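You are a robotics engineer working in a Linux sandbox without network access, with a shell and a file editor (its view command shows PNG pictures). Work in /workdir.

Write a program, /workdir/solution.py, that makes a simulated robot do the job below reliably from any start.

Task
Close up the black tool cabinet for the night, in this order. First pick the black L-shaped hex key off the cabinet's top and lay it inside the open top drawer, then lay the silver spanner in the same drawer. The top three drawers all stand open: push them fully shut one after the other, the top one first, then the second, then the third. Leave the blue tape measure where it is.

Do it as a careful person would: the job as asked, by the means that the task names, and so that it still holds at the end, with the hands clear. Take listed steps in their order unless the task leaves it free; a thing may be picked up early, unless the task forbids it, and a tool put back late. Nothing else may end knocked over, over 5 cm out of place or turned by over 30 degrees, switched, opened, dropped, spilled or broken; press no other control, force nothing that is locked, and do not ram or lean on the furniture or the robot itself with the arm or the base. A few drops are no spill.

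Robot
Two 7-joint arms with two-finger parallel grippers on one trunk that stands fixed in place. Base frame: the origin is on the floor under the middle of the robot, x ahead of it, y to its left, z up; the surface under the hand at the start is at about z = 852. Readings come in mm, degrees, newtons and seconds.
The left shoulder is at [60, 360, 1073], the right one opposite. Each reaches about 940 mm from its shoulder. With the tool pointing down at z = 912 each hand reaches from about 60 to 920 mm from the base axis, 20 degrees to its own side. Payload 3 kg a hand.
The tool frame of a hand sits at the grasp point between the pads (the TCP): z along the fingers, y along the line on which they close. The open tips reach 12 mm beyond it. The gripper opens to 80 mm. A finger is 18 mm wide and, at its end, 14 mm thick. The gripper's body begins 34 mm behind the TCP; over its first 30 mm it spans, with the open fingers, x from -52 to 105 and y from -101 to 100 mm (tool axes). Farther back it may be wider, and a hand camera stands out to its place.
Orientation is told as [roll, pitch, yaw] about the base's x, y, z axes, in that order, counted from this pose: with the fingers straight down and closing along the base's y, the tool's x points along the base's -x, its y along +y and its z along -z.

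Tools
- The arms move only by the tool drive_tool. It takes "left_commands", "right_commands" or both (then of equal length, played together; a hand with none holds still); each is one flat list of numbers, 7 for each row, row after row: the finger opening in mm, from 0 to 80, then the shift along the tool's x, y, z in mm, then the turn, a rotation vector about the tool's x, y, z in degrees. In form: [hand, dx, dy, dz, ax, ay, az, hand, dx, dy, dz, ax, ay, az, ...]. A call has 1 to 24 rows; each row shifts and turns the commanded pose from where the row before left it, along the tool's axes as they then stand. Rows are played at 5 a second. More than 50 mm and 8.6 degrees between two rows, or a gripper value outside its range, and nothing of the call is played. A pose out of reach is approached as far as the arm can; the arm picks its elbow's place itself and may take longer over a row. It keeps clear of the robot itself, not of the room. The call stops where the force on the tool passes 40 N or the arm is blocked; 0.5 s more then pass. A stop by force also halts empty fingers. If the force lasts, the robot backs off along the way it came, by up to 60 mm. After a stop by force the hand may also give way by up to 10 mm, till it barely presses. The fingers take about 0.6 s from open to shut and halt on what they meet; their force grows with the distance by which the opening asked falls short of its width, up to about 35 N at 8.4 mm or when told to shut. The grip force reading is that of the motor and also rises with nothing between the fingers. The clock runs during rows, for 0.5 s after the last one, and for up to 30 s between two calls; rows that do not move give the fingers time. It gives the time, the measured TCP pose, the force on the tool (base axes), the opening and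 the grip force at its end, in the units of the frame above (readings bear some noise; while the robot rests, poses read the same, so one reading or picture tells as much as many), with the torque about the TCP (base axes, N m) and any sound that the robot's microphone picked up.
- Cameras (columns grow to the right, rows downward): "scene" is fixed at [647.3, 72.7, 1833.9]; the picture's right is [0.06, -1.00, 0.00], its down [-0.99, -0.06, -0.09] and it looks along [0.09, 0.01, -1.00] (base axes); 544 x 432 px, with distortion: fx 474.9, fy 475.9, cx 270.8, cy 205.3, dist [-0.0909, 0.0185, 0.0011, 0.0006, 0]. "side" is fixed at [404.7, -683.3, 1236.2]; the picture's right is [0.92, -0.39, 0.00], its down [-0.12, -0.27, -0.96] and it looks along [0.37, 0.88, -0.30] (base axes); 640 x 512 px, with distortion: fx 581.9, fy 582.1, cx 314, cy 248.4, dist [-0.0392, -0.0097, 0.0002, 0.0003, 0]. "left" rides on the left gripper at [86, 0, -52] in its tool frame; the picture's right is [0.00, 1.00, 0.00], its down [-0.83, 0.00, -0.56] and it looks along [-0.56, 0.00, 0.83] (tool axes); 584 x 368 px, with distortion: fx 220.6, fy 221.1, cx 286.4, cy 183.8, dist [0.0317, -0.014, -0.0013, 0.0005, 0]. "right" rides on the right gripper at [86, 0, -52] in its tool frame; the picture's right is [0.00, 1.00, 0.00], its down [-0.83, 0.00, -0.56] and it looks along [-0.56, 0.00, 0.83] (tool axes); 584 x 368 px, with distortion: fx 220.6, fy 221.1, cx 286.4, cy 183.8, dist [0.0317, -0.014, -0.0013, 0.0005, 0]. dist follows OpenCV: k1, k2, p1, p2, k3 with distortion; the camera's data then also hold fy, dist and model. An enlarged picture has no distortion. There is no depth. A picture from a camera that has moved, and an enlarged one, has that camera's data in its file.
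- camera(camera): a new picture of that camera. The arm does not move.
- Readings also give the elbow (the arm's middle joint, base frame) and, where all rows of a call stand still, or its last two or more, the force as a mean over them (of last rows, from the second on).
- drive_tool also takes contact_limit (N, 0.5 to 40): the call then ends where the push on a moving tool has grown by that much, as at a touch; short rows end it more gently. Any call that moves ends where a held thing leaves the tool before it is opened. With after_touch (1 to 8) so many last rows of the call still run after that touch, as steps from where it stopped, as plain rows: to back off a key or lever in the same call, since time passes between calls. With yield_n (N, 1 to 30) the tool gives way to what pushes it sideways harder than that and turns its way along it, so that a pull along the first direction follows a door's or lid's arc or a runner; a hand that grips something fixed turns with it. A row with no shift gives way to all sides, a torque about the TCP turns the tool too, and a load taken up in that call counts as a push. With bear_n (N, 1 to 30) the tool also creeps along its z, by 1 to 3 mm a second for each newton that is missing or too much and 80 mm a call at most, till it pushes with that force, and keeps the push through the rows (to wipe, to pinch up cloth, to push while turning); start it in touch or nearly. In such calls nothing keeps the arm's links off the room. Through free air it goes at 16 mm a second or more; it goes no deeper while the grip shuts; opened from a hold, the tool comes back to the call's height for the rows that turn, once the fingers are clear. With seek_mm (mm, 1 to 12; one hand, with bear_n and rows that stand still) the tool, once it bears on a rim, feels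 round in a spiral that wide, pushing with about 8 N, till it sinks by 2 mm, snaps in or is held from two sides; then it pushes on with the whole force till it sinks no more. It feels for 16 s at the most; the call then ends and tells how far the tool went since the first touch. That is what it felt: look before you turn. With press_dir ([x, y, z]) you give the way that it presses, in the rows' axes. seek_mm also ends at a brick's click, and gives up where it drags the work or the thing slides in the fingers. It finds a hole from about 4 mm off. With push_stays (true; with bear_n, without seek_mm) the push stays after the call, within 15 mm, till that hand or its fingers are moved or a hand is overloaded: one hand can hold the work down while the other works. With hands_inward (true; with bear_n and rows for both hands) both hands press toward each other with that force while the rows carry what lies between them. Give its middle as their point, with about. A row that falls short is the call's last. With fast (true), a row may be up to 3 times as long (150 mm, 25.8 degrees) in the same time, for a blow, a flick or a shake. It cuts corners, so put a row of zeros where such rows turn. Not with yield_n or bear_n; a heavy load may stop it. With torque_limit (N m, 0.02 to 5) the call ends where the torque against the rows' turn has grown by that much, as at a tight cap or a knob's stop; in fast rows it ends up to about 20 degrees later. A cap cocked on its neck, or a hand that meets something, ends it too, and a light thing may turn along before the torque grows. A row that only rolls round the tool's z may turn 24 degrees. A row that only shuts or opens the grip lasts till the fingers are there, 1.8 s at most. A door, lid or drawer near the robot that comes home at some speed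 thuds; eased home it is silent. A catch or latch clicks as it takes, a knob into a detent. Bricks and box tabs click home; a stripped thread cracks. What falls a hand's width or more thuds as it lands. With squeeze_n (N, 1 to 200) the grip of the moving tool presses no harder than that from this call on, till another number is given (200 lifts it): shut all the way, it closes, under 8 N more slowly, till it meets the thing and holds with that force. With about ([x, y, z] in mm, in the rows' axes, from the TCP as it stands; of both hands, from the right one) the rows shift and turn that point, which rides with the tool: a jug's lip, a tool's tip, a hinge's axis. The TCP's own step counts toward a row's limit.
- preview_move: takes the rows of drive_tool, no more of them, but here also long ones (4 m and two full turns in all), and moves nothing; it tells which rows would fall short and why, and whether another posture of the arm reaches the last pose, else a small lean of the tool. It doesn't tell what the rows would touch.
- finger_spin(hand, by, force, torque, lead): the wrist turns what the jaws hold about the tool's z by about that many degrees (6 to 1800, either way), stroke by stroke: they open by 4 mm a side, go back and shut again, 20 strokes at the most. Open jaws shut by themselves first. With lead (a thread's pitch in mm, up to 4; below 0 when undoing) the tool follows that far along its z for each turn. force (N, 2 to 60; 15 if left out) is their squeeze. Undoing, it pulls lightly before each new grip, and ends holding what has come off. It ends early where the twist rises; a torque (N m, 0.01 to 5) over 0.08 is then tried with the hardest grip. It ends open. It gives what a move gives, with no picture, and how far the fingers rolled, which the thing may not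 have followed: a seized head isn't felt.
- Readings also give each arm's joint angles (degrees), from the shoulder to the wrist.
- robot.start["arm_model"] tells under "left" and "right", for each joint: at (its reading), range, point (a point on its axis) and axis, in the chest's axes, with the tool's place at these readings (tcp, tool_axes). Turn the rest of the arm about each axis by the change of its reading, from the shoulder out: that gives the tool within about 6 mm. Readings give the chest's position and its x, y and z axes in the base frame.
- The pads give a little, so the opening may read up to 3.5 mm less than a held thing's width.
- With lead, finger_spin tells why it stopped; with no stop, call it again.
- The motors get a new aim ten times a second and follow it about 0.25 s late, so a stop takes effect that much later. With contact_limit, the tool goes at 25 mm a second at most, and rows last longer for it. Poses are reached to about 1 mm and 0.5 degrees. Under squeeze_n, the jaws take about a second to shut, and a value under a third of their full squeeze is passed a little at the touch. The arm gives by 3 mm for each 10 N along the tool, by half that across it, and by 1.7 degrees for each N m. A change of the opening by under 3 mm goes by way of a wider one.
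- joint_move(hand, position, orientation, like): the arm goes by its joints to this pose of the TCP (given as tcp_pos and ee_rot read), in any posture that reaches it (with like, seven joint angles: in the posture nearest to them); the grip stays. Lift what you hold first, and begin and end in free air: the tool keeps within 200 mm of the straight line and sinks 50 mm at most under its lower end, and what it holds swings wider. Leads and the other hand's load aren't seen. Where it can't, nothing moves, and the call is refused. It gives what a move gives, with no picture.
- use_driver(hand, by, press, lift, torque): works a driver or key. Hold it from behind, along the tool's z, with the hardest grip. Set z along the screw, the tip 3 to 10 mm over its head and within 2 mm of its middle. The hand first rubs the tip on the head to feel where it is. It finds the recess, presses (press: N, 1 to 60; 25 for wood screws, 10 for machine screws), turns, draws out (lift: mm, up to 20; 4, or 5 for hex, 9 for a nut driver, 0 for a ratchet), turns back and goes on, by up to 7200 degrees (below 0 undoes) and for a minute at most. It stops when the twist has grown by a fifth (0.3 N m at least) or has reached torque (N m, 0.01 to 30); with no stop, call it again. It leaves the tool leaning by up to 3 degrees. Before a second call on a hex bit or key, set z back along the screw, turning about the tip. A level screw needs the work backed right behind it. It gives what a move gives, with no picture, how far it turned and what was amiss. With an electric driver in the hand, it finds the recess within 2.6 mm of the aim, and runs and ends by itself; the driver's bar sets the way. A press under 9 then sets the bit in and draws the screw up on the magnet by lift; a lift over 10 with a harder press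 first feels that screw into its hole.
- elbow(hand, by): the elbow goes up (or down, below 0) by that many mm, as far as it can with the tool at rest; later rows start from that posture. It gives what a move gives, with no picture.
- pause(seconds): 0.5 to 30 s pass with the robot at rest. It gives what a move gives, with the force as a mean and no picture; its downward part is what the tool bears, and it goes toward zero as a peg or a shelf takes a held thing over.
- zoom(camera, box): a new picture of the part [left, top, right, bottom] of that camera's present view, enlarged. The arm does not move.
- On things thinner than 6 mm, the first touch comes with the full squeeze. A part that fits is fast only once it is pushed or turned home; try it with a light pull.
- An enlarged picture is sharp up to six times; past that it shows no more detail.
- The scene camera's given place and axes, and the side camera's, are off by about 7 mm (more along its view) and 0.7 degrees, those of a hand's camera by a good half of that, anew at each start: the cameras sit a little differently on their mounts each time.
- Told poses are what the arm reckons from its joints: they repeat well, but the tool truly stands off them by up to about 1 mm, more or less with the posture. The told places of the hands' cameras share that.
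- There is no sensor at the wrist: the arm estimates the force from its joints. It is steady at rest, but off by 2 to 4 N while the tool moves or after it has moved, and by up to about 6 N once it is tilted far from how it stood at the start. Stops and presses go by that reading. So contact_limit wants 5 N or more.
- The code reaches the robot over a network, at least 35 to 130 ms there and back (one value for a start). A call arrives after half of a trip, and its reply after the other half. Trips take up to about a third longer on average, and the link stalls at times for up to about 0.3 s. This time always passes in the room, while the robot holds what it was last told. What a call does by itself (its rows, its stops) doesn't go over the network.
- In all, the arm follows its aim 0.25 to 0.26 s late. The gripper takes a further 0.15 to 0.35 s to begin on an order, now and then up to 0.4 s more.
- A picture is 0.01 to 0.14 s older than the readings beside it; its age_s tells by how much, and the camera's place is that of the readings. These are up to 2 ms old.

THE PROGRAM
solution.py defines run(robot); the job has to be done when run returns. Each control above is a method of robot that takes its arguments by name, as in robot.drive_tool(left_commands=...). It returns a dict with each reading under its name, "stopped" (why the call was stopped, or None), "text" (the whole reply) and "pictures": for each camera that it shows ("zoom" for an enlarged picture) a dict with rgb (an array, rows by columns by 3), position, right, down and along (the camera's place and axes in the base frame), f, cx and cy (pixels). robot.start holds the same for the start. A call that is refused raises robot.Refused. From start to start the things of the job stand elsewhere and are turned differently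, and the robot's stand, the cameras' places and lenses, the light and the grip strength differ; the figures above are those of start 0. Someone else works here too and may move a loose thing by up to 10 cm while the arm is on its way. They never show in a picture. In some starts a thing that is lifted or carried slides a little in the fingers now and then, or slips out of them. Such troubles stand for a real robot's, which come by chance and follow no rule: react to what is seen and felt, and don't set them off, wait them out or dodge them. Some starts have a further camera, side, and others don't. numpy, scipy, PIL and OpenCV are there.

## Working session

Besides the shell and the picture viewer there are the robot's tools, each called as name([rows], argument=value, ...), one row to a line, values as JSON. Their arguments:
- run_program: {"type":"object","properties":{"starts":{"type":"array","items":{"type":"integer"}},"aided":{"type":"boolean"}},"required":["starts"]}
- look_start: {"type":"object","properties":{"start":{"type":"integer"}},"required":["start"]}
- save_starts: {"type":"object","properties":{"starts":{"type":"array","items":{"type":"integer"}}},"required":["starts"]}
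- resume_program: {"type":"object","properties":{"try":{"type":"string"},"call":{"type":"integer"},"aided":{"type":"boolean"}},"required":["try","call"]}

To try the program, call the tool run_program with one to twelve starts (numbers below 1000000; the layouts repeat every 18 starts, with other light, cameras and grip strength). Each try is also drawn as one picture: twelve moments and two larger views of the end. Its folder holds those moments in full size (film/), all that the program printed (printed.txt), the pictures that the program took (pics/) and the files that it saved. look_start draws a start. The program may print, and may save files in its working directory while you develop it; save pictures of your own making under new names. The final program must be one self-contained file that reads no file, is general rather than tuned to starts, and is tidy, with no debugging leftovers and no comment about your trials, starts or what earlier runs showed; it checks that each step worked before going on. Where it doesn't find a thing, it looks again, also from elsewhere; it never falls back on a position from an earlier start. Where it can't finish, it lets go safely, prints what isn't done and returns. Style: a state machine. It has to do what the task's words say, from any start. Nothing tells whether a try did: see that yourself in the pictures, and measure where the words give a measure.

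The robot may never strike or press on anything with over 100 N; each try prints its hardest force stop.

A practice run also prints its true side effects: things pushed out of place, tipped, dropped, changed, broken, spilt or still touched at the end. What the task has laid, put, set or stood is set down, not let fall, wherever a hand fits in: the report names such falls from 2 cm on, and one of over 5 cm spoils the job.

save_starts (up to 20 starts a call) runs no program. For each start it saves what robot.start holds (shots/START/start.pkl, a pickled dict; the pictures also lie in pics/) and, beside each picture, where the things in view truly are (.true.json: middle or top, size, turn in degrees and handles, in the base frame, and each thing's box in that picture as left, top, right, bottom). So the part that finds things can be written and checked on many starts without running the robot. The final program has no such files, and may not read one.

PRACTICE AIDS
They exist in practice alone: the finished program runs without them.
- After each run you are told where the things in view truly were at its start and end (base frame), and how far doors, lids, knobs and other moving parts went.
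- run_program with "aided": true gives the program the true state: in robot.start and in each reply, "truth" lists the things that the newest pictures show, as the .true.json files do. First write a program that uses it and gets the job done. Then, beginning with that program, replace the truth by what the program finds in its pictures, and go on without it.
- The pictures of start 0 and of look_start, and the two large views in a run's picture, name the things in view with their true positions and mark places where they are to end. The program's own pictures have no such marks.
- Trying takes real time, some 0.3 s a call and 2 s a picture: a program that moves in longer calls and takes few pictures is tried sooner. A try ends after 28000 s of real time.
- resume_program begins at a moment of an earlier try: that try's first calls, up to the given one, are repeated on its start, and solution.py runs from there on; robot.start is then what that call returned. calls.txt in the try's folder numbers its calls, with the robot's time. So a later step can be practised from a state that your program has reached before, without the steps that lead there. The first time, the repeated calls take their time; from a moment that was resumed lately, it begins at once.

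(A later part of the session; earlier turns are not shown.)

```bash
cd /workdir/dev; cat src/00_head.py src/10_geom.py src/20_plan.py
```

```text
"""Lay the hex key and the spanner in the tool cabinet's top drawer, then shut three drawers.

Lengths are in mm and angles in degrees. Plans are made in the cabinet's frame: a runs from the
middle of its face into it, b to the left, z up from the floor. A hand pose is (a, b, z, yaw, pitch):
the fingers always close along a level line, and with a positive pitch the hand's camera is uppermost.
"""
import copy
import itertools
from collections import Counter
from dataclasses import dataclass, field
from enum import Enum, auto

import cv2
import numpy as np
from scipy.optimize import minimize
from scipy.spatial.transform import Rotation

# ---------------------------------------------------------------- the robot and the things

HANDS = ("left", "right")
SIDE = {"left": 1.0, "right": -1.0}
WRIST_BACK, WRIST_OUT = 207.0, 88.0      # the wrist centre, behind the TCP and off the tool's axis
UPPER_ARM, FOREARM, ELBOW_KINKS = 326.6, 392.8, (14.6, 12.1)
STRETCH = (300.0, 711.0)                 # usable distances from the shoulder to the wrist centre
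TWIST = (-190.0, 100.0)                  # usable angles of the last joint
TOOL_DOWN = np.diag([-1.0, 1.0, -1.0])

DEPTH, HALF_WIDTH, TOP_Z, RIM_Z, RIM = 460.0, 340.0, 960.0, 972.0, 10.0
FLOOR_Z, WALL_Z, PANEL_Z, HANDLE_Z = 852.0, 909.0, 930.0, 924.0    # of the top drawer
HALF_DRAWER, HALF_PANEL, HALF_HANDLE = 303.0, 318.0, 295.0
PANEL, HANDLE, HANDLE_ROOT, LIP, DRAWER_STEP = 21.0, 32.5, 3.0, 24.0, 93.5
DRAWERS = ("top", "second", "third")
TRAVEL_Z = 1110.0


@dataclass(frozen=True)
class Shape:
    """A loose thing: rectangles (x0, x1, y0, y1) in its own frame, and where it can be pinched."""
    name: str
    parts: tuple
    height: float
    balance: tuple = (0.0, 0.0)
    holds: tuple = ()                    # (x, y, direction of the bar, its width)


KEY = Shape("hex key", ((-4.5, 104.5, -4.5, 4.5), (-4.5, 4.5, 4.5, 40.5)), 9.0, (37.0, 6.0),
            tuple((x, 0.0, 0.0, 9.0) for x in (24, 34, 44, 56, 68, 80, 92))
            + ((0.0, 26.0, 90.0, 9.0), (0.0, 32.0, 90.0, 9.0)))
SPANNER = Shape("spanner", ((-65.0, 58.0, -7.0, 7.0), (58.0, 87.0, -15.0, 15.0), (-87.0, -65.0, -11.0, 11.0)),
                9.0, (2.0, 0.0), tuple((x, 0.0, 0.0, 13.0) for x in (-52, -39, -26, -13, 0, 13, 26, 42)))
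TAPE = Shape("tape measure", ((-37.0, 37.0, -18.0, 18.0),), 67.0)


def turn(points, angle):
    """Turn points about the vertical; they may have two or more coordinates."""
    points = np.array(points, float)
    c, s = np.cos(np.radians(angle)), np.sin(np.radians(angle))
    x, y = points[..., 0].copy(), points[..., 1].copy()
    points[..., 0], points[..., 1] = c * x - s * y, s * x + c * y
    return points


def wrap(angle):
    return (angle + 180.0) % 360.0 - 180.0


def unit(vectors):
    return vectors / np.linalg.norm(vectors, axis=-1, keepdims=True)


def box(a0, a1, b0, b1, z0, z1):
    """A solid as (middle, half sizes, yaw)."""
    return [(a0 + a1) / 2, (b0 + b1) / 2, (z0 + z1) / 2, abs(a1 - a0) / 2, abs(b1 - b0) / 2, (z1 - z0) / 2, 0.0]


def balls(xs, ys, zs, radius):
    return [(x, y, z, radius) for x in xs for y in ys for z in zs]


def clearance(spheres, solids):
    """The least distance between spheres (x, y, z, radius) and solids; below zero they overlap."""
    spheres, solids = np.reshape(spheres, (-1, 4)), np.reshape(solids, (-1, 7))
    if not len(solids):
        return np.inf
    offsets = np.abs(turn(spheres[:, None, :3] - solids[:, :3], -solids[:, 6])) - solids[:, 3:6]
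    distance = np.linalg.norm(np.maximum(offsets, 0.0), axis=2) + np.minimum(offsets.max(axis=2), 0.0)
    return float((distance - spheres[:, 3:]).min())


@dataclass
class Thing:
    """A shape lying somewhere in the cabinet's frame."""
    shape: Shape
    at: np.ndarray
    yaw: float
    z: float = TOP_Z
    mirror: float = 1.0
    score: float = 0.0

    def spot(self, points):
        return self.at + turn(np.asarray(points, float) * (1.0, self.mirror), self.yaw)

    @property
    def middle(self):
        return self.spot(self.shape.balance)

    def moved(self, pivot, shift, angle):
        return Thing(self.shape, pivot + shift + turn(self.at - pivot, angle), self.yaw + angle, self.z, self.mirror)

    def apart(self, other):
        """How far the same thing has gone between two sightings, at the end that went farthest."""
        ends = [(x, y) for x0, x1, y0, y1 in self.shape.parts for x, y in ((x0, y0), (x1, y1))]
        return float(np.hypot(np.linalg.norm(self.spot(ends) - other.spot(ends), axis=1).max(), self.z - other.z))

    def corners(self):
        return np.array([(*self.spot((x, y)), z) for x0, x1, y0, y1 in self.shape.parts
                         for x in (x0, x1) for y in (y0, y1) for z in (self.z, self.z + self.shape.height)])

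    def solids(self):
        half = self.shape.height / 2
        return [[*self.spot(((x0 + x1) / 2, (y0 + y1) / 2)), self.z + half, (x1 - x0) / 2, (y1 - y0) / 2, half, self.yaw]
                for x0, x1, y0, y1 in self.shape.parts]

    def spheres(self):
        radius = 4.0
        points = self.spot([point for x0, x1, y0, y1 in self.shape.parts for point in itertools.product(
            np.linspace(x0 + radius, x1 - radius, int((x1 - x0) / 8) + 1),
            np.linspace(y0 + radius, y1 - radius, int((y1 - y0) / 8) + 1))])
        return np.c_[points, np.full(len(points), self.z + self.shape.height / 2), np.full(len(points), radius)]


BODY = np.array(
    balls((-10, 10), np.linspace(-92, 92, 15), (-44,), 10.0)
    + balls((-17, 17), np.linspace(-91, 91, 11), (-62, -80, -98), 12.0)
    + balls((-47, -33), (-11, 0, 11), (-49, -62, -75), 5.5)
    + [(94, 0, -66, 20.0), (75, 0, -75, 6.0), (60, 0, -82, 6.0), (45, 0, -88, 6.0)]
    + balls((0,), (0,), (-140, -175, -210, -250), 46.0) + balls((-14, 14), (-66, 66), (-130,), 23.0))


def finger_spheres(opening):
    half = opening / 2
    return np.array([ball for side in (-1, 1) for ball in (
        balls((-7, 0, 7), side * (half + np.array([2, 7, 12])), (10, 4, -2), 2.0)
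        + balls((-5, 5), (side * (half + 12),), (-9,), 5.0)
        + balls((-5, 5), (side * (half + 17),), (-18,), 5.5)
        + balls((-5, 5), (side * (half + 20),), (-28,), 6.0))])


def tool_axes(pose):
    """The tool's x, y and z as columns."""
    cy, sy = np.cos(np.radians(pose[3])), np.sin(np.radians(pose[3]))
    cp, sp = np.cos(np.radians(pose[4])), np.sin(np.radians(pose[4]))
    return np.array([[-cy * cp, -sy, -cy * sp], [-sy * cp, cy, -sy * sp], [sp, 0.0, -cp]])


def carried(spheres, pose):
    """Spheres given in the tool's frame, where they are at a pose."""
    return np.c_[pose[:3] + spheres[:, :3] @ tool_axes(pose).T, spheres[:, 3]]


def in_hand(spheres, pose):
    return np.c_[(spheres[:, :3] - pose[:3]) @ tool_axes(pose), spheres[:, 3]]


def tip_drop(pitch):
    """How far the fingertips' lowest edge hangs under the TCP."""
    return 12.0 * np.cos(np.radians(pitch)) + 9.0 * abs(np.sin(np.radians(pitch)))


def shifted(pose, a=0.0, b=0.0, z=0.0):
    return pose + np.array([a, b, z, 0.0, 0.0])


def backed(pose, distance):
    """The pose drawn back along the fingers."""
    return shifted(pose, *(-distance * tool_axes(pose)[:, 2]))


def between(poses, step, turn_step):
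    """The poses on the straight way through the given ones, the first left out."""
    way = []
    for start, end in zip(poses, poses[1:]):
        change = end - start
        count = int(max(1, np.ceil(np.linalg.norm(change[:3]) / step), np.ceil(np.hypot(*change[3:]) / turn_step)))
        way += [start + change * (i + 1) / count for i in range(count)]
    return way


@dataclass
class Cabinet:
    """Where the cabinet stands in the base frame and how far its drawers are out."""
    at: np.ndarray
    yaw: float
    out: list = field(default_factory=lambda: [0.0, 0.0, 0.0])

    def to_base(self, points):
        return turn(points, self.yaw) + np.append(self.at, 0.0)

    def from_base(self, points):
        return turn(np.asarray(points) - np.append(self.at, 0.0), -self.yaw)

    def shows(self, points, eye):
        """Which points just over the top, or over the top drawer's floor, lie in plain sight of an eye."""
        def within(z, a0, a1, half):
            crossing = points + (eye - points) * (z - points[..., 2:]) / (eye[2] - points[..., 2:])
            return (crossing[..., 0] > a0 + 2.0) & (crossing[..., 0] < a1 - 2.0) & (np.abs(crossing[..., 1]) < half - 2.0)

        if points[..., 2].min() > TOP_Z:
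            return np.all([within(z, RIM, DEPTH - RIM, HALF_WIDTH - RIM) for z in (TOP_Z, RIM_Z)], axis=0)
        return (np.all([within(z, PANEL - self.out[0], DEPTH, HALF_DRAWER - 4.0) for z in (FLOOR_Z, PANEL_Z)], axis=0)
                & np.all([within(z, -np.inf, 0.0, np.inf) for z in (PANEL_Z, RIM_Z)], axis=0))

    def drawer_solids(self, index):
        out, down = self.out[index], index * DRAWER_STEP
        return [box(-out, PANEL - out, -HALF_PANEL, HALF_PANEL, PANEL_Z - DRAWER_STEP - down, PANEL_Z - down),
                box(-out - HANDLE, -out, -HALF_HANDLE, HALF_HANDLE, HANDLE_Z - LIP - down, HANDLE_Z - down),
                box(-out, 1.0, -HALF_DRAWER, HALF_DRAWER, FLOOR_Z - 8.0 - down, FLOOR_Z - down),
                *(box(-out, 1.0, side * (HALF_DRAWER - 4.0), side * HALF_DRAWER, FLOOR_Z - down, WALL_Z - down)
                  for side in (-1, 1))]

    def solids(self):
        """The cabinet, and the space behind and beside it, where other furniture stands."""
        return [box(0.0, DEPTH, -HALF_WIDTH, HALF_WIDTH, 0.0, TOP_Z),
                box(0.0, RIM, -HALF_WIDTH, HALF_WIDTH, TOP_Z - 20.0, RIM_Z + 1.0),
                box(DEPTH - RIM, DEPTH + 500.0, -2000.0, 2000.0, 0.0, 2500.0),
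                box(-HANDLE, 0.0, -HALF_HANDLE, HALF_HANDLE, 0.0, HANDLE_Z - 3 * DRAWER_STEP),
                *(box(0.0, DEPTH, side * (HALF_WIDTH - RIM), side * HALF_WIDTH, TOP_Z - 20.0, RIM_Z + 1.0) for side in (-1, 1)),
                *(box(-20.0, DEPTH, side * 600.0, side * 2000.0, 0.0, 2500.0) for side in (-1, 1)),
                *(solid for index in range(3) for solid in self.drawer_solids(index))]


class Arm:
    """One arm's kinematics in the cabinet's frame: quick estimates of its reach, and its full postures."""

    def __init__(self, hand, start, cabinet):
        model, chest = start["arm_model"][hand], np.array(start["chest axes"])
        self.hand, self.side, self.ahead = hand, SIDE[hand], -cabinet.yaw
        self.home, self.limits = np.array(model["at"]), np.array(model["range"])
        self.points = cabinet.from_base(start["chest position"] + np.array([*model["point"], model["tcp"]]) @ chest)
        self.axes = unit(turn(np.array([*model["axis"], *model["tool_axes"]]) @ chest, -cabinet.yaw))
        self.shoulder = self.points[0]

    def stretch(self, pose):
        along = tool_axes(pose)[:, 2]
        to_shoulder = self.shoulder - pose[:3] + WRIST_BACK * along
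        axial = to_shoulder @ along
        return float(np.hypot(axial, np.linalg.norm(to_shoulder - axial * along) - WRIST_OUT))

    def bearing(self, pose):
        a, b, _ = backed(pose, WRIST_BACK)[:3] - self.shoulder
        return self.ahead + wrap(np.degrees(np.arctan2(b, a)) - self.ahead)

    def twist(self, pose):
        return self.side * (pose[3] - self.bearing(pose))

    def unwound(self, pose, twist=sum(TWIST) / 2):
        """The same pose with its yaw counted so that the last joint is nearest to this twist."""
        turns = np.round((twist - self.twist(pose)) / 360.0)
        return pose + np.array([0.0, 0.0, 0.0, 360.0 * self.side * turns, 0.0])

    def allows(self, pose):
        return STRETCH[0] <= self.stretch(pose) <= STRETCH[1] and TWIST[0] <= self.twist(pose) <= TWIST[1]

    def spheres(self, pose):
        """The hand without its fingers, and the wrist."""
        along = tool_axes(pose)[:, 2]
        inward = turn((-1.0, 0.0, 0.0), self.bearing(pose))
        inward = unit(inward - (inward @ along) * along)
        wrist, across = pose[:3] - WRIST_BACK * along + WRIST_OUT * inward, np.cross(along, inward)
        return np.r_[carried(BODY, pose), [[*(wrist + offset * across), 48.0] for offset in (-45.0, 0.0, 45.0)]]

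    def chain(self, joints):
        """A point and the axis of each joint, followed by the TCP and the tool's axes."""
        points, axes = self.points.copy(), self.axes.copy()
        turns = Rotation.from_rotvec(self.axes[:7] * (np.asarray(joints) - self.home)[:, None], degrees=True).as_matrix()
        for i in range(6, -1, -1):
            points[i + 1:] = points[i] + (points[i + 1:] - points[i]) @ turns[i].T
            axes[i + 1:] = axes[i + 1:] @ turns[i].T
        return points, axes

    def links(self, joints):
        """Spheres round the upper arm, the elbow, the forearm and the wrist."""
        points, axes = self.chain(joints)
        back = axes[4] * np.sign(axes[4] @ (points[3] - points[4]))
        return np.array([[*(points[0] + share * (points[2] - points[0])), 72.0] for share in (0.0, 0.33, 0.67, 1.0)]
                        + [[*(points[3] + offset * axes[3]), 62.0] for offset in (-55.0, 55.0)]
                        + [[*(points[4] + distance * back), 62.0] for distance in (130.0, 210.0, 290.0, 370.0)]
                        + [[*(points[4] + distance * back + offset * axes[5]), 50.0]
                           for distance in (0.0, 90.0) for offset in (-80.0, 0.0, 80.0)])

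    def plain_posture(self, pose):
        """Rough joint angles for a pose, with the whole arm in one upright plane."""
        bearing, stretch, along = self.bearing(pose), min(self.stretch(pose), STRETCH[1]), tool_axes(pose)[:, 2]
        outward = turn((1.0, 0.0, 0.0), bearing)
        lean = np.arctan2(along @ outward, -along[2])
        rise = pose[2] + WRIST_BACK * np.cos(lean) - WRIST_OUT * np.sin(lean) - self.shoulder[2]
        slope, at_shoulder, at_wrist = np.degrees([
            np.arcsin(np.clip(rise / stretch, -1.0, 1.0)),
            np.arccos((UPPER_ARM ** 2 + stretch ** 2 - FOREARM ** 2) / (2 * UPPER_ARM * stretch)),
            np.arccos((FOREARM ** 2 + stretch ** 2 - UPPER_ARM ** 2) / (2 * FOREARM * stretch))])
        upper, fore = slope + at_shoulder + ELBOW_KINKS[0], slope - at_wrist - ELBOW_KINKS[1]
        return np.array([self.side * (self.ahead - bearing), 90.0 - upper, 0.0, upper - fore, 0.0,
                         90.0 + fore - np.degrees(lean), self.twist(pose)])

    def posture(self, pose, swivel, seed=None):
        """Joint angles for a pose, with the elbow swung sideways from the top by about swivel; else None."""
        joints, wanted = self.plain_posture(pose) if seed is None else seed, tool_axes(pose)
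        low, high = (self.limits + (4.0, -4.0)).T
        ease = np.diag([0.0, 0.0, 20.0, 0.0, 30.0, 0.0, 0.0])
        for round_ in range(30):
            points, axes = self.chain(joints)
            error = np.r_[pose[:3] - points[7], 300.0 * Rotation.from_matrix(wanted @ axes[7:]).as_rotvec()]
            jacobian = np.r_[np.cross(axes[:7], points[7] - points[:7]).T, 300.0 * axes[:7].T]
< truncated lines 314-415 >
...oom=LOAD_ROOM):
        way = between(poses, 20.0, 8.0)
        return (all(self.arms[hand].allows(pose) for pose in way)
                and all(self.room(hand, pose, opening, load) >= room for pose in way))

    def elbow(self, hand, poses):
        """The swivel that takes the arm best through the poses, and its cost; None if none does."""
        arm, best = self.arms[hand], None
        for swivel in (0.0, -15.0, 15.0, -30.0, 30.0):
            joints, cost = None, 0.0
            for pose in poses:
                joints = arm.posture(pose, swivel, joints)
                room = -np.inf if joints is None else clearance(arm.links(joints), self.solids)
                if room < ARM_ROOM:
                    break
                slack = np.abs(arm.limits - joints[:, None]).min()
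                cost = max(cost, 0.1 * abs(swivel) + 0.25 * max(0.0, 80.0 - room) + 0.5 * max(0.0, 20.0 - slack)
                           + 0.1 * max(0.0, abs(joints[4]) - 50.0))
            else:
                if best is None or cost < best[1]:
                    best = swivel, cost
            if best and best[1] <= 0.1 * (abs(swivel) + 15.0):
                break
        return best

    def route(self, hand, start, end, opening):
        """Waypoints for an empty hand: straight if that is clear, else upright over everything."""
        arm = self.arms[hand]

        def raised(pose):
            return shifted(pose, z=max(0.0, TRAVEL_Z - pose[2]))

        def overhead(pose):
            high = raised(pose) * (1.0, 1.0, 1.0, 1.0, 0.0)
            while arm.stretch(high) > STRETCH[1] - 40.0:
                high = shifted(high, *(10.0 * unit(arm.shoulder[:2] - high[:2])))
            return high

        room = min(30.0, self.room(hand, start, opening) - 1.0, self.room(hand, end, opening) - 1.0)
        for middle in ([], [np.array([*end[:2], *start[2:]])], [np.array([*start[:2], *end[2:]])],
                       [overhead(start)], [overhead(end)], [raised(start)], [raised(end)],
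                       [overhead(start), overhead(end)], [overhead(start), raised(end)], [raised(start), overhead(end)],
                       [raised(start), raised(end)]):
            if self.passable(hand, [start, *middle, end], opening, room=room):
                return [*middle, end]
        return [raised(start), overhead(start), overhead(end), raised(end), end]

    def hops(self, hand, start, waypoints, swivel):
        """A way in short steps, each with a swivel that keeps the elbow clear; the last has the given one."""
        poses = between([start, *waypoints], 120.0, 35.0)
        return [(pose, (self.elbow(hand, [pose]) or (swivel,))[0]) for pose in poses[:-1]] + [(poses[-1], swivel)]

    def stands(self, poses):
        """Of some poses (hand, pose), those that are well in reach and clear, with their swivels, easiest first."""
        found = []
        for hand, pose in poses:
            arm = self.arms[hand]
            pose = arm.unwound(pose)
            elbow = arm.allows(pose) and self.room(hand, pose, 80.0) > 40.0 and self.elbow(hand, [pose])
            if elbow:
                found.append((elbow[1] + 0.02 * abs(arm.stretch(pose) - 550.0) + 0.02 * abs(arm.twist(pose)), hand, pose, elbow[0]))
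        return [stand[1:] for stand in sorted(found, key=lambda each: each[0])]

    def parking(self, hand):
        """A pose before the shoulder, as far to the side as the room allows."""
        arm = self.arms[hand]
        for angle in arm.ahead + arm.side * np.array([30.0, 15.0, 0.0]):
            pose = np.array([*(arm.shoulder + turn((340.0, 0.0, 130.0), angle)), angle, 0.0])
            if self.room(hand, pose, 80.0) > 80.0:
                break
        return pose

    def ranked(self, touches, steps, like, most):
        """The best few touches that pass all the steps; each step may add to their cost."""
        good = []
        for touch in sorted(touches, key=lambda each: each.cost):
            bound = good[0].cost + 6.0 if good else np.inf
            if touch.cost > bound or len(good) == most:
                break
            wanted = (like is None or touch.resembles(like)) and not any(touch.resembles(other) for other in self.failed)
            if wanted and all(step(touch) and touch.cost < bound for step in steps):
                good = sorted(good + [touch], key=lambda each: each.cost)
        return good

    def fit_body(self, touch):
        arm = self.arms[touch.hand]
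        if not all(arm.allows(pose) for pose in touch.approach):
            return False
        room = clearance(np.vstack([arm.spheres(pose) for pose in touch.approach]), self.solids)
        touch.cost += 1.5 * max(0.0, 14.0 - room)
        return room >= BODY_ROOM

    def fit_elbow(self, touch):
        found = self.elbow(touch.hand, touch.stations)
        if found:
            touch.swivel, touch.cost = found[0], touch.cost + found[1]
        return bool(found)

    # ------------------------------------------------------------ lifting a thing into the drawer

    def picks(self, thing, like=None, most=10):
        """Pinches by which a thing can be lifted and laid in the drawer, best first."""
        touches = []
        for (x, y, direction, width), arm, flip, pitch in itertools.product(
                thing.shape.holds, self.arms.values(), (0.0, 180.0), np.arange(-20.0, 31.0, 5.0)):
            spot = thing.spot((x, y))
            offset = np.linalg.norm(spot - thing.middle)
            pose = arm.unwound(np.array([*spot, thing.z + tip_drop(pitch), thing.yaw + direction + flip, pitch]))
            if offset < 45.0 and arm.allows(pose):
                cost = (0.5 * abs(pitch) + 0.25 * offset + 0.002 * offset ** 2
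                        + 0.25 * max(0.0, arm.stretch(pose) - 680.0) + 0.03 * abs(arm.twist(pose)))
                touches.append(Touch(arm.hand, pose, thing, cost, width))
        return self.ranked(touches, (self.fit_body, self.fit_fingers, self.fit_carry, self.fit_elbow), like, most)

    def fit_fingers(self, touch):
        """Give a pinch the opening that leaves its fingers the most room."""
        around, best = self.standing_on(touch.thing.z), -np.inf
        near = np.r_[around, touch.thing.solids()]
        for opening in touch.width + np.array([4, 6, 8, 11, 15, 20, 26, 34]):
            fingers = [carried(finger_spheres(opening), pose) for pose in touch.approach[2:]]
            if clearance(fingers[-1], around) < 0.5:
                break
            room = min(12.0, clearance(np.vstack(fingers), near))
            if room > best:
                best, touch.opening = room, opening
        touch.cost += 0.25 * (12.0 - best) ** 2
        return best >= FINGER_ROOM and self.passable(touch.hand, touch.approach[:3], touch.opening, room=3.0)

    def fit_carry(self, touch):
        found = self.carry_way(touch.hand, touch.pose, touch.load, touch.width)
        if found:
            touch.way, touch.cost = found[0], touch.cost + found[1]
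        return bool(found)

    def carry_way(self, hand, start, load, width):
        """The lowest clear way from a pose to a berth, and its cost; None if there is none."""
        for cost, berth in itertools.islice(self.berths(hand, start, load, width), 8):
            for lift in (32.0, 55.0, 85.0):
                height = TOP_Z + tip_drop(start[4]) + lift
                up, over = shifted(start, z=height - start[2]), shifted(berth, z=height - berth[2])
                for way in ([up, over], [up, np.array([*over[:3], *up[3:]]), over]):
                    if self.passable(hand, way, width, load):
                        return [*way, berth], cost + 0.1 * (lift - 32.0)
        return None

    def berths(self, hand, start, load, width):
        """Poses that lay the load on the drawer's floor, best first, each with its cost."""
        arm, pitch = self.arms[hand], start[4]
        gap, found = self.cabinet.out[0] - PANEL, []
        low = np.r_[finger_spheres(width + RELEASE), load]
        for yaw in np.arange(0.0, 360.0, 6.0):
            pose = np.array([0.0, 0.0, FLOOR_Z + tip_drop(pitch), yaw, pitch])
            a, _, z, radius = carried(np.r_[BODY, low], pose).T
            inner = (a + radius)[z - radius < RIM_Z + 5.0].max()
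            outer = (a - radius)[z - radius < PANEL_Z + 5.0].min()
            spare = (gap - inner + outer) / 2
            if spare < LOAD_ROOM:
                continue
            for b in np.arange(-200.0, 201.0, 40.0):
                berth = arm.unwound(shifted(pose, -inner - spare, b))
                if arm.allows(berth):
                    found.append((2.0 * max(0.0, 18.0 - spare) + 0.04 * abs(berth[3] - start[3]) + 0.015 * abs(b - start[1])
                                  + 0.01 * abs(b) + 0.1 * max(0.0, abs(arm.stretch(berth) - 550.0) - 110.0), spare, berth))
        around, laid = self.standing_on(FLOOR_Z), [solid for solid in self.loose if solid[2] < TOP_Z]
        for cost, spare, berth in sorted(found, key=lambda each: each[0])[:150]:
            needed = max(LOAD_ROOM, min(spare, 14.0) - 2.0)
            if (clearance(carried(low, berth), laid) > 30.0 and clearance(carried(low, berth), around) >= needed
                    and clearance(arm.spheres(berth), self.solids) >= needed):
                yield cost, berth

    # ------------------------------------------------------------ sliding a thing to where it can be lifted

    def slides(self, thing, like=None):
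        """Presses with shut fingertips on a thing's back, which draw it to a better place, best first."""
        touches = []
        tips = [(0.0, x) for x in (-6.0, 0.0, 6.0)] + [(pitch, -9.0 * np.sign(pitch)) for pitch in (-20.0, 20.0, 30.0, 40.0, 48.0)]
        for (x, y, direction, _), arm, yaw, (pitch, tip) in itertools.product(
                thing.shape.holds, self.arms.values(), np.arange(0.0, 360.0, 15.0), tips):
            spot = thing.spot((x, y))
            pose = np.array([*spot, thing.z + thing.shape.height, thing.yaw + direction + yaw, pitch])
            pose = arm.unwound(shifted(pose, *(-tool_axes(pose) @ (tip, 0.0, 12.0))))
            if arm.allows(pose):
                lengthwise = abs(np.sin(np.radians(yaw))) ** 4 if tip else 0.0
                cost = (0.3 * abs(pitch) + 0.3 * np.linalg.norm(spot - thing.middle) + 15.0 * lengthwise
                        + 0.4 * max(0.0, arm.stretch(pose) - 680.0) + 0.03 * abs(arm.twist(pose)))
                touches.append(Touch(arm.hand, pose, thing, cost))
        havens = self.havens(thing)
        return self.ranked(touches, (self.fit_body, lambda touch: self.fit_slide(touch, havens), self.fit_elbow), like, 6)

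    def havens(self, thing):
        """Some places on the top from which the thing could be lifted, as (cost, thing lying there)."""
        x, y, direction, _ = min(thing.shape.holds, key=lambda hold: np.hypot(*np.subtract(hold[:2], thing.shape.balance)))
        around, tall, found = self.standing_on(TOP_Z), [solid for solid in self.loose if solid[2] > RIM_Z], []
        for a, b, angle in itertools.product(np.arange(50.0, 260.0, 20.0), np.arange(-280.0, 281.0, 35.0), (0.0, -25.0, 25.0)):
            there = thing.moved(thing.middle, (a, b) - thing.middle, angle)
            spot = there.spot((x, y))
            lean = next((pitch for pitch in (0.0, 5.0, 10.0, 15.0, 20.0, 25.0) for arm in self.arms.values() for flip in (0.0, 180.0)
                         if arm.stretch(np.array([*spot, TOP_Z + 13.0, there.yaw + direction + flip, pitch])) < 690.0), None)
            if lean is None or clearance(there.spheres(), around) < 20.0:
                continue
            swept = [thing.moved(thing.middle, share * (there.middle - thing.middle), share * angle).spheres()
                     for share in np.linspace(0.1, 1.0, 10)]
            tight = min(12.0, clearance(np.vstack(swept), around))
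            if tight > min(5.0, clearance(thing.spheres(), around)):
                ball = [*spot, TOP_Z + 5.0, 0.0]
                found.append((0.6 * lean + 0.6 * max(0.0, 55.0 - clearance(ball, around)) + 0.15 * max(0.0, 130.0 - clearance(ball, tall))
                              + 0.03 * np.linalg.norm(there.middle - thing.middle) + 0.15 * abs(angle) + (12.0 - tight), there))
        return list(itertools.islice((haven for haven in sorted(found, key=lambda each: each[0])[:20] if self.picks(haven[1], most=1)), 6))

    def fit_slide(self, touch, havens):
        arm, fingers, around = self.arms[touch.hand], finger_spheres(0.0), self.standing_on(TOP_Z)
        if clearance(np.vstack([carried(fingers, pose) for pose in touch.approach]), around) < 3.0:
            return False
        for cost, there in havens:
            angle = there.yaw - touch.thing.yaw
            end = np.array([*(there.middle + turn(touch.pose[:2] - touch.thing.middle, angle)), *(touch.pose[2:] + (0.0, angle, 0.0))])
            way = between([touch.pose, end, shifted(end, z=HOVER_UP), backed(shifted(end, z=HOVER_UP), HOVER_BACK)], 15.0, 6.0)
            if (all(arm.allows(pose) for pose in way)
                    and all(clearance(carried(fingers, pose), around) > 3.0 and clearance(arm.spheres(pose), self.solids) > BODY_ROOM
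                            for pose in way)):
                touch.way, touch.cost = [end], touch.cost + cost
                return True
        return False

    # ------------------------------------------------------------ pushing a drawer

    def pushes(self, index, hand_at_work):
        """Ways to push a drawer shut with the fingertips on its handle, best first."""
        out, found = self.cabinet.out[index], []
        shut = Cabinet(self.cabinet.at, self.cabinet.yaw, [0.0 if i == index else each for i, each in enumerate(self.cabinet.out)])
        solids = np.array(shut.solids() + self.loose)
        for arm, b, yaw, first, last in itertools.product(self.arms.values(), np.arange(-200.0, 201.0, 50.0), (0.0, -12.0, 12.0),
                                                          (-25.0, -35.0, -45.0), (-35.0, -45.0, -55.0)):
            push = Push(arm.hand, index, b, yaw, (first, last), out + PUSH_RUN_UP)
            start, end = push.pose(push.length), push.pose(0.0)
            if first < last or not (arm.allows(start) and arm.allows(end)):
                continue
            room = min(clearance(arm.spheres(end), solids), clearance(arm.spheres(push.pose(out)), self.solids))
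            bend = min(arm.plain_posture(pose)[5] for pose in (start, end))
            if room > BODY_ROOM + 3.0:
                push.cost = (0.03 * abs(b) + 0.3 * abs(yaw) + 0.15 * (first - last) + 0.06 * abs(arm.twist(start))
                             + 0.8 * max(0.0, 20.0 - room) + 0.3 * max(0.0, 10.0 - bend) + 6.0 * (arm.hand != hand_at_work)
                             + 0.1 * max(0.0, 430.0 - arm.stretch(start), arm.stretch(end) - 660.0))
                found.append(push)
        return self.ranked(found, (self.fit_elbow,), None, 4)
```

```bash
cd /workdir/dev; sed -n 290,307p src/10_geom.py; sed -n 1,100p src/20_plan.py
```

```text
        joints, wanted = self.plain_posture(pose) if seed is None else seed, tool_axes(pose)
        low, high = (self.limits + (4.0, -4.0)).T
        ease = np.diag([0.0, 0.0, 20.0, 0.0, 30.0, 0.0, 0.0])
        for round_ in range(30):
            points, axes = self.chain(joints)
            error = np.r_[pose[:3] - points[7], 300.0 * Rotation.from_matrix(wanted @ axes[7:]).as_rotvec()]
            jacobian = np.r_[np.cross(axes[:7], points[7] - points[:7]).T, 300.0 * axes[:7].T]
            lean = np.r_[np.cross(axes[:3], axes[3])[:, 2], np.zeros(4)]
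            wishes = np.r_[100.0 * (np.sin(np.radians(swivel)) - axes[3, 2]), -ease @ np.radians(joints)]
            stiffness = np.diag(np.where((joints <= low) | (joints >= high), 300.0, 50.0))
            step = np.degrees(np.linalg.lstsq(np.r_[3.0 * jacobian, [100.0 * lean], ease, stiffness],
                                              np.r_[3.0 * error, 0.85 ** round_ * wishes, np.zeros(7)], rcond=None)[0])
            joints = np.clip(joints + step * min(1.0, 15.0 / np.abs(step).max()), low, high)
            if np.abs(step).max() < 0.4:
                break
        return joints if np.linalg.norm(error) < 5.0 else None


# ---------------------------------------------------------------- planning

BODY_ROOM, FINGER_ROOM, LOAD_ROOM, ARM_ROOM = 5.0, 2.0, 6.0, 20.0
HOVER_UP, HOVER_BACK = 24.0, 75.0
RELEASE, PUSH_RUN_UP = 22.0, 30.0


@dataclass
class Touch:
    """How a hand takes hold of a thing, and its way on from there."""
    hand: str
    pose: np.ndarray
    thing: Thing
    cost: float
    width: float = 0.0                    # of the bar between the fingers; 0 for a press from above
    opening: float = 0.0
    swivel: float = 0.0
    way: list = None

    @property
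    def above(self):
        return shifted(self.pose, z=HOVER_UP)

    @property
    def hover(self):
        return backed(self.above, HOVER_BACK)

    @property
    def approach(self):
        return [self.hover, backed(self.above, HOVER_BACK / 2), self.above, self.pose]

    @property
    def stations(self):
        return [self.hover, self.pose, self.way[-1]]

    @property
    def load(self):
        return in_hand(self.thing.spheres(), self.pose)

    def resembles(self, other):
        change = np.abs(self.pose - other.pose)
        return self.hand == other.hand and np.linalg.norm(change[:3]) < 25.0 and change[3:].max() < 13.0


@dataclass
class Push:
    """A straight push on a drawer's handle, while the hand may lean further over."""
    hand: str
    drawer: int
    b: float
    yaw: float
    pitches: tuple                        # at the start and at the end
    length: float
    cost: float = 0.0
    swivel: float = 0.0

    def pose(self, out):
        """The pose with the fingertips on the handle's lip when the drawer is out so far."""
        pitch = np.interp(out, (15.0, self.length), self.pitches[::-1])
        pose = np.array([-HANDLE - out, self.b, HANDLE_Z - LIP / 2 - self.drawer * DRAWER_STEP, self.yaw, pitch])
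        tips = np.array([(-9.0, y, 12.0) for y in (-14.0, 14.0)]) @ tool_axes(pose).T
        return shifted(pose, -tips[:, 0].max(), 0.0, -tips[0, 2])

    @property
    def stations(self):
        return [self.pose(share * self.length) for share in (1.0, 0.5, 0.0)]

    def resembles(self, other):
        return self.hand == other.hand and abs(self.b - other.b) < 75.0


class Planner:
    """Finds poses and ways that the arms reach and that keep clear of the cabinet and the things."""

    def __init__(self, cabinet, arms, others, failed=()):
        self.cabinet, self.arms, self.failed = cabinet, arms, failed
        self.loose = [solid for thing in others for solid in thing.solids()]
        self.solids = np.array(cabinet.solids() + self.loose)

    def standing_on(self, z):
        """The solids that rise above a surface."""
        return self.solids[self.solids[:, 2] + self.solids[:, 5] > z + 1.0]

    def room(self, hand, pose, opening, load=None):
        """The clearance of a hand in free air, with what it holds."""
        spheres = [self.arms[hand].spheres(pose), carried(finger_spheres(opening), pose)]
        if load is not None:
            spheres.append(carried(load, pose))
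        return clearance(np.vstack(spheres), self.solids)

    def passable(self, hand, poses, opening, load=None, room=LOAD_ROOM):
        way = between(poses, 20.0, 8.0)
        return (all(self.arms[hand].allows(pose) for pose in way)
                and all(self.room(hand, pose, opening, load) >= room for pose in way))

    def elbow(self, hand, poses):
        """The swivel that takes the arm best through the poses, and its cost; None if none does."""
        arm, best = self.arms[hand], None
        for swivel in (0.0, -15.0, 15.0, -30.0, 30.0):
            joints, cost = None, 0.0
```

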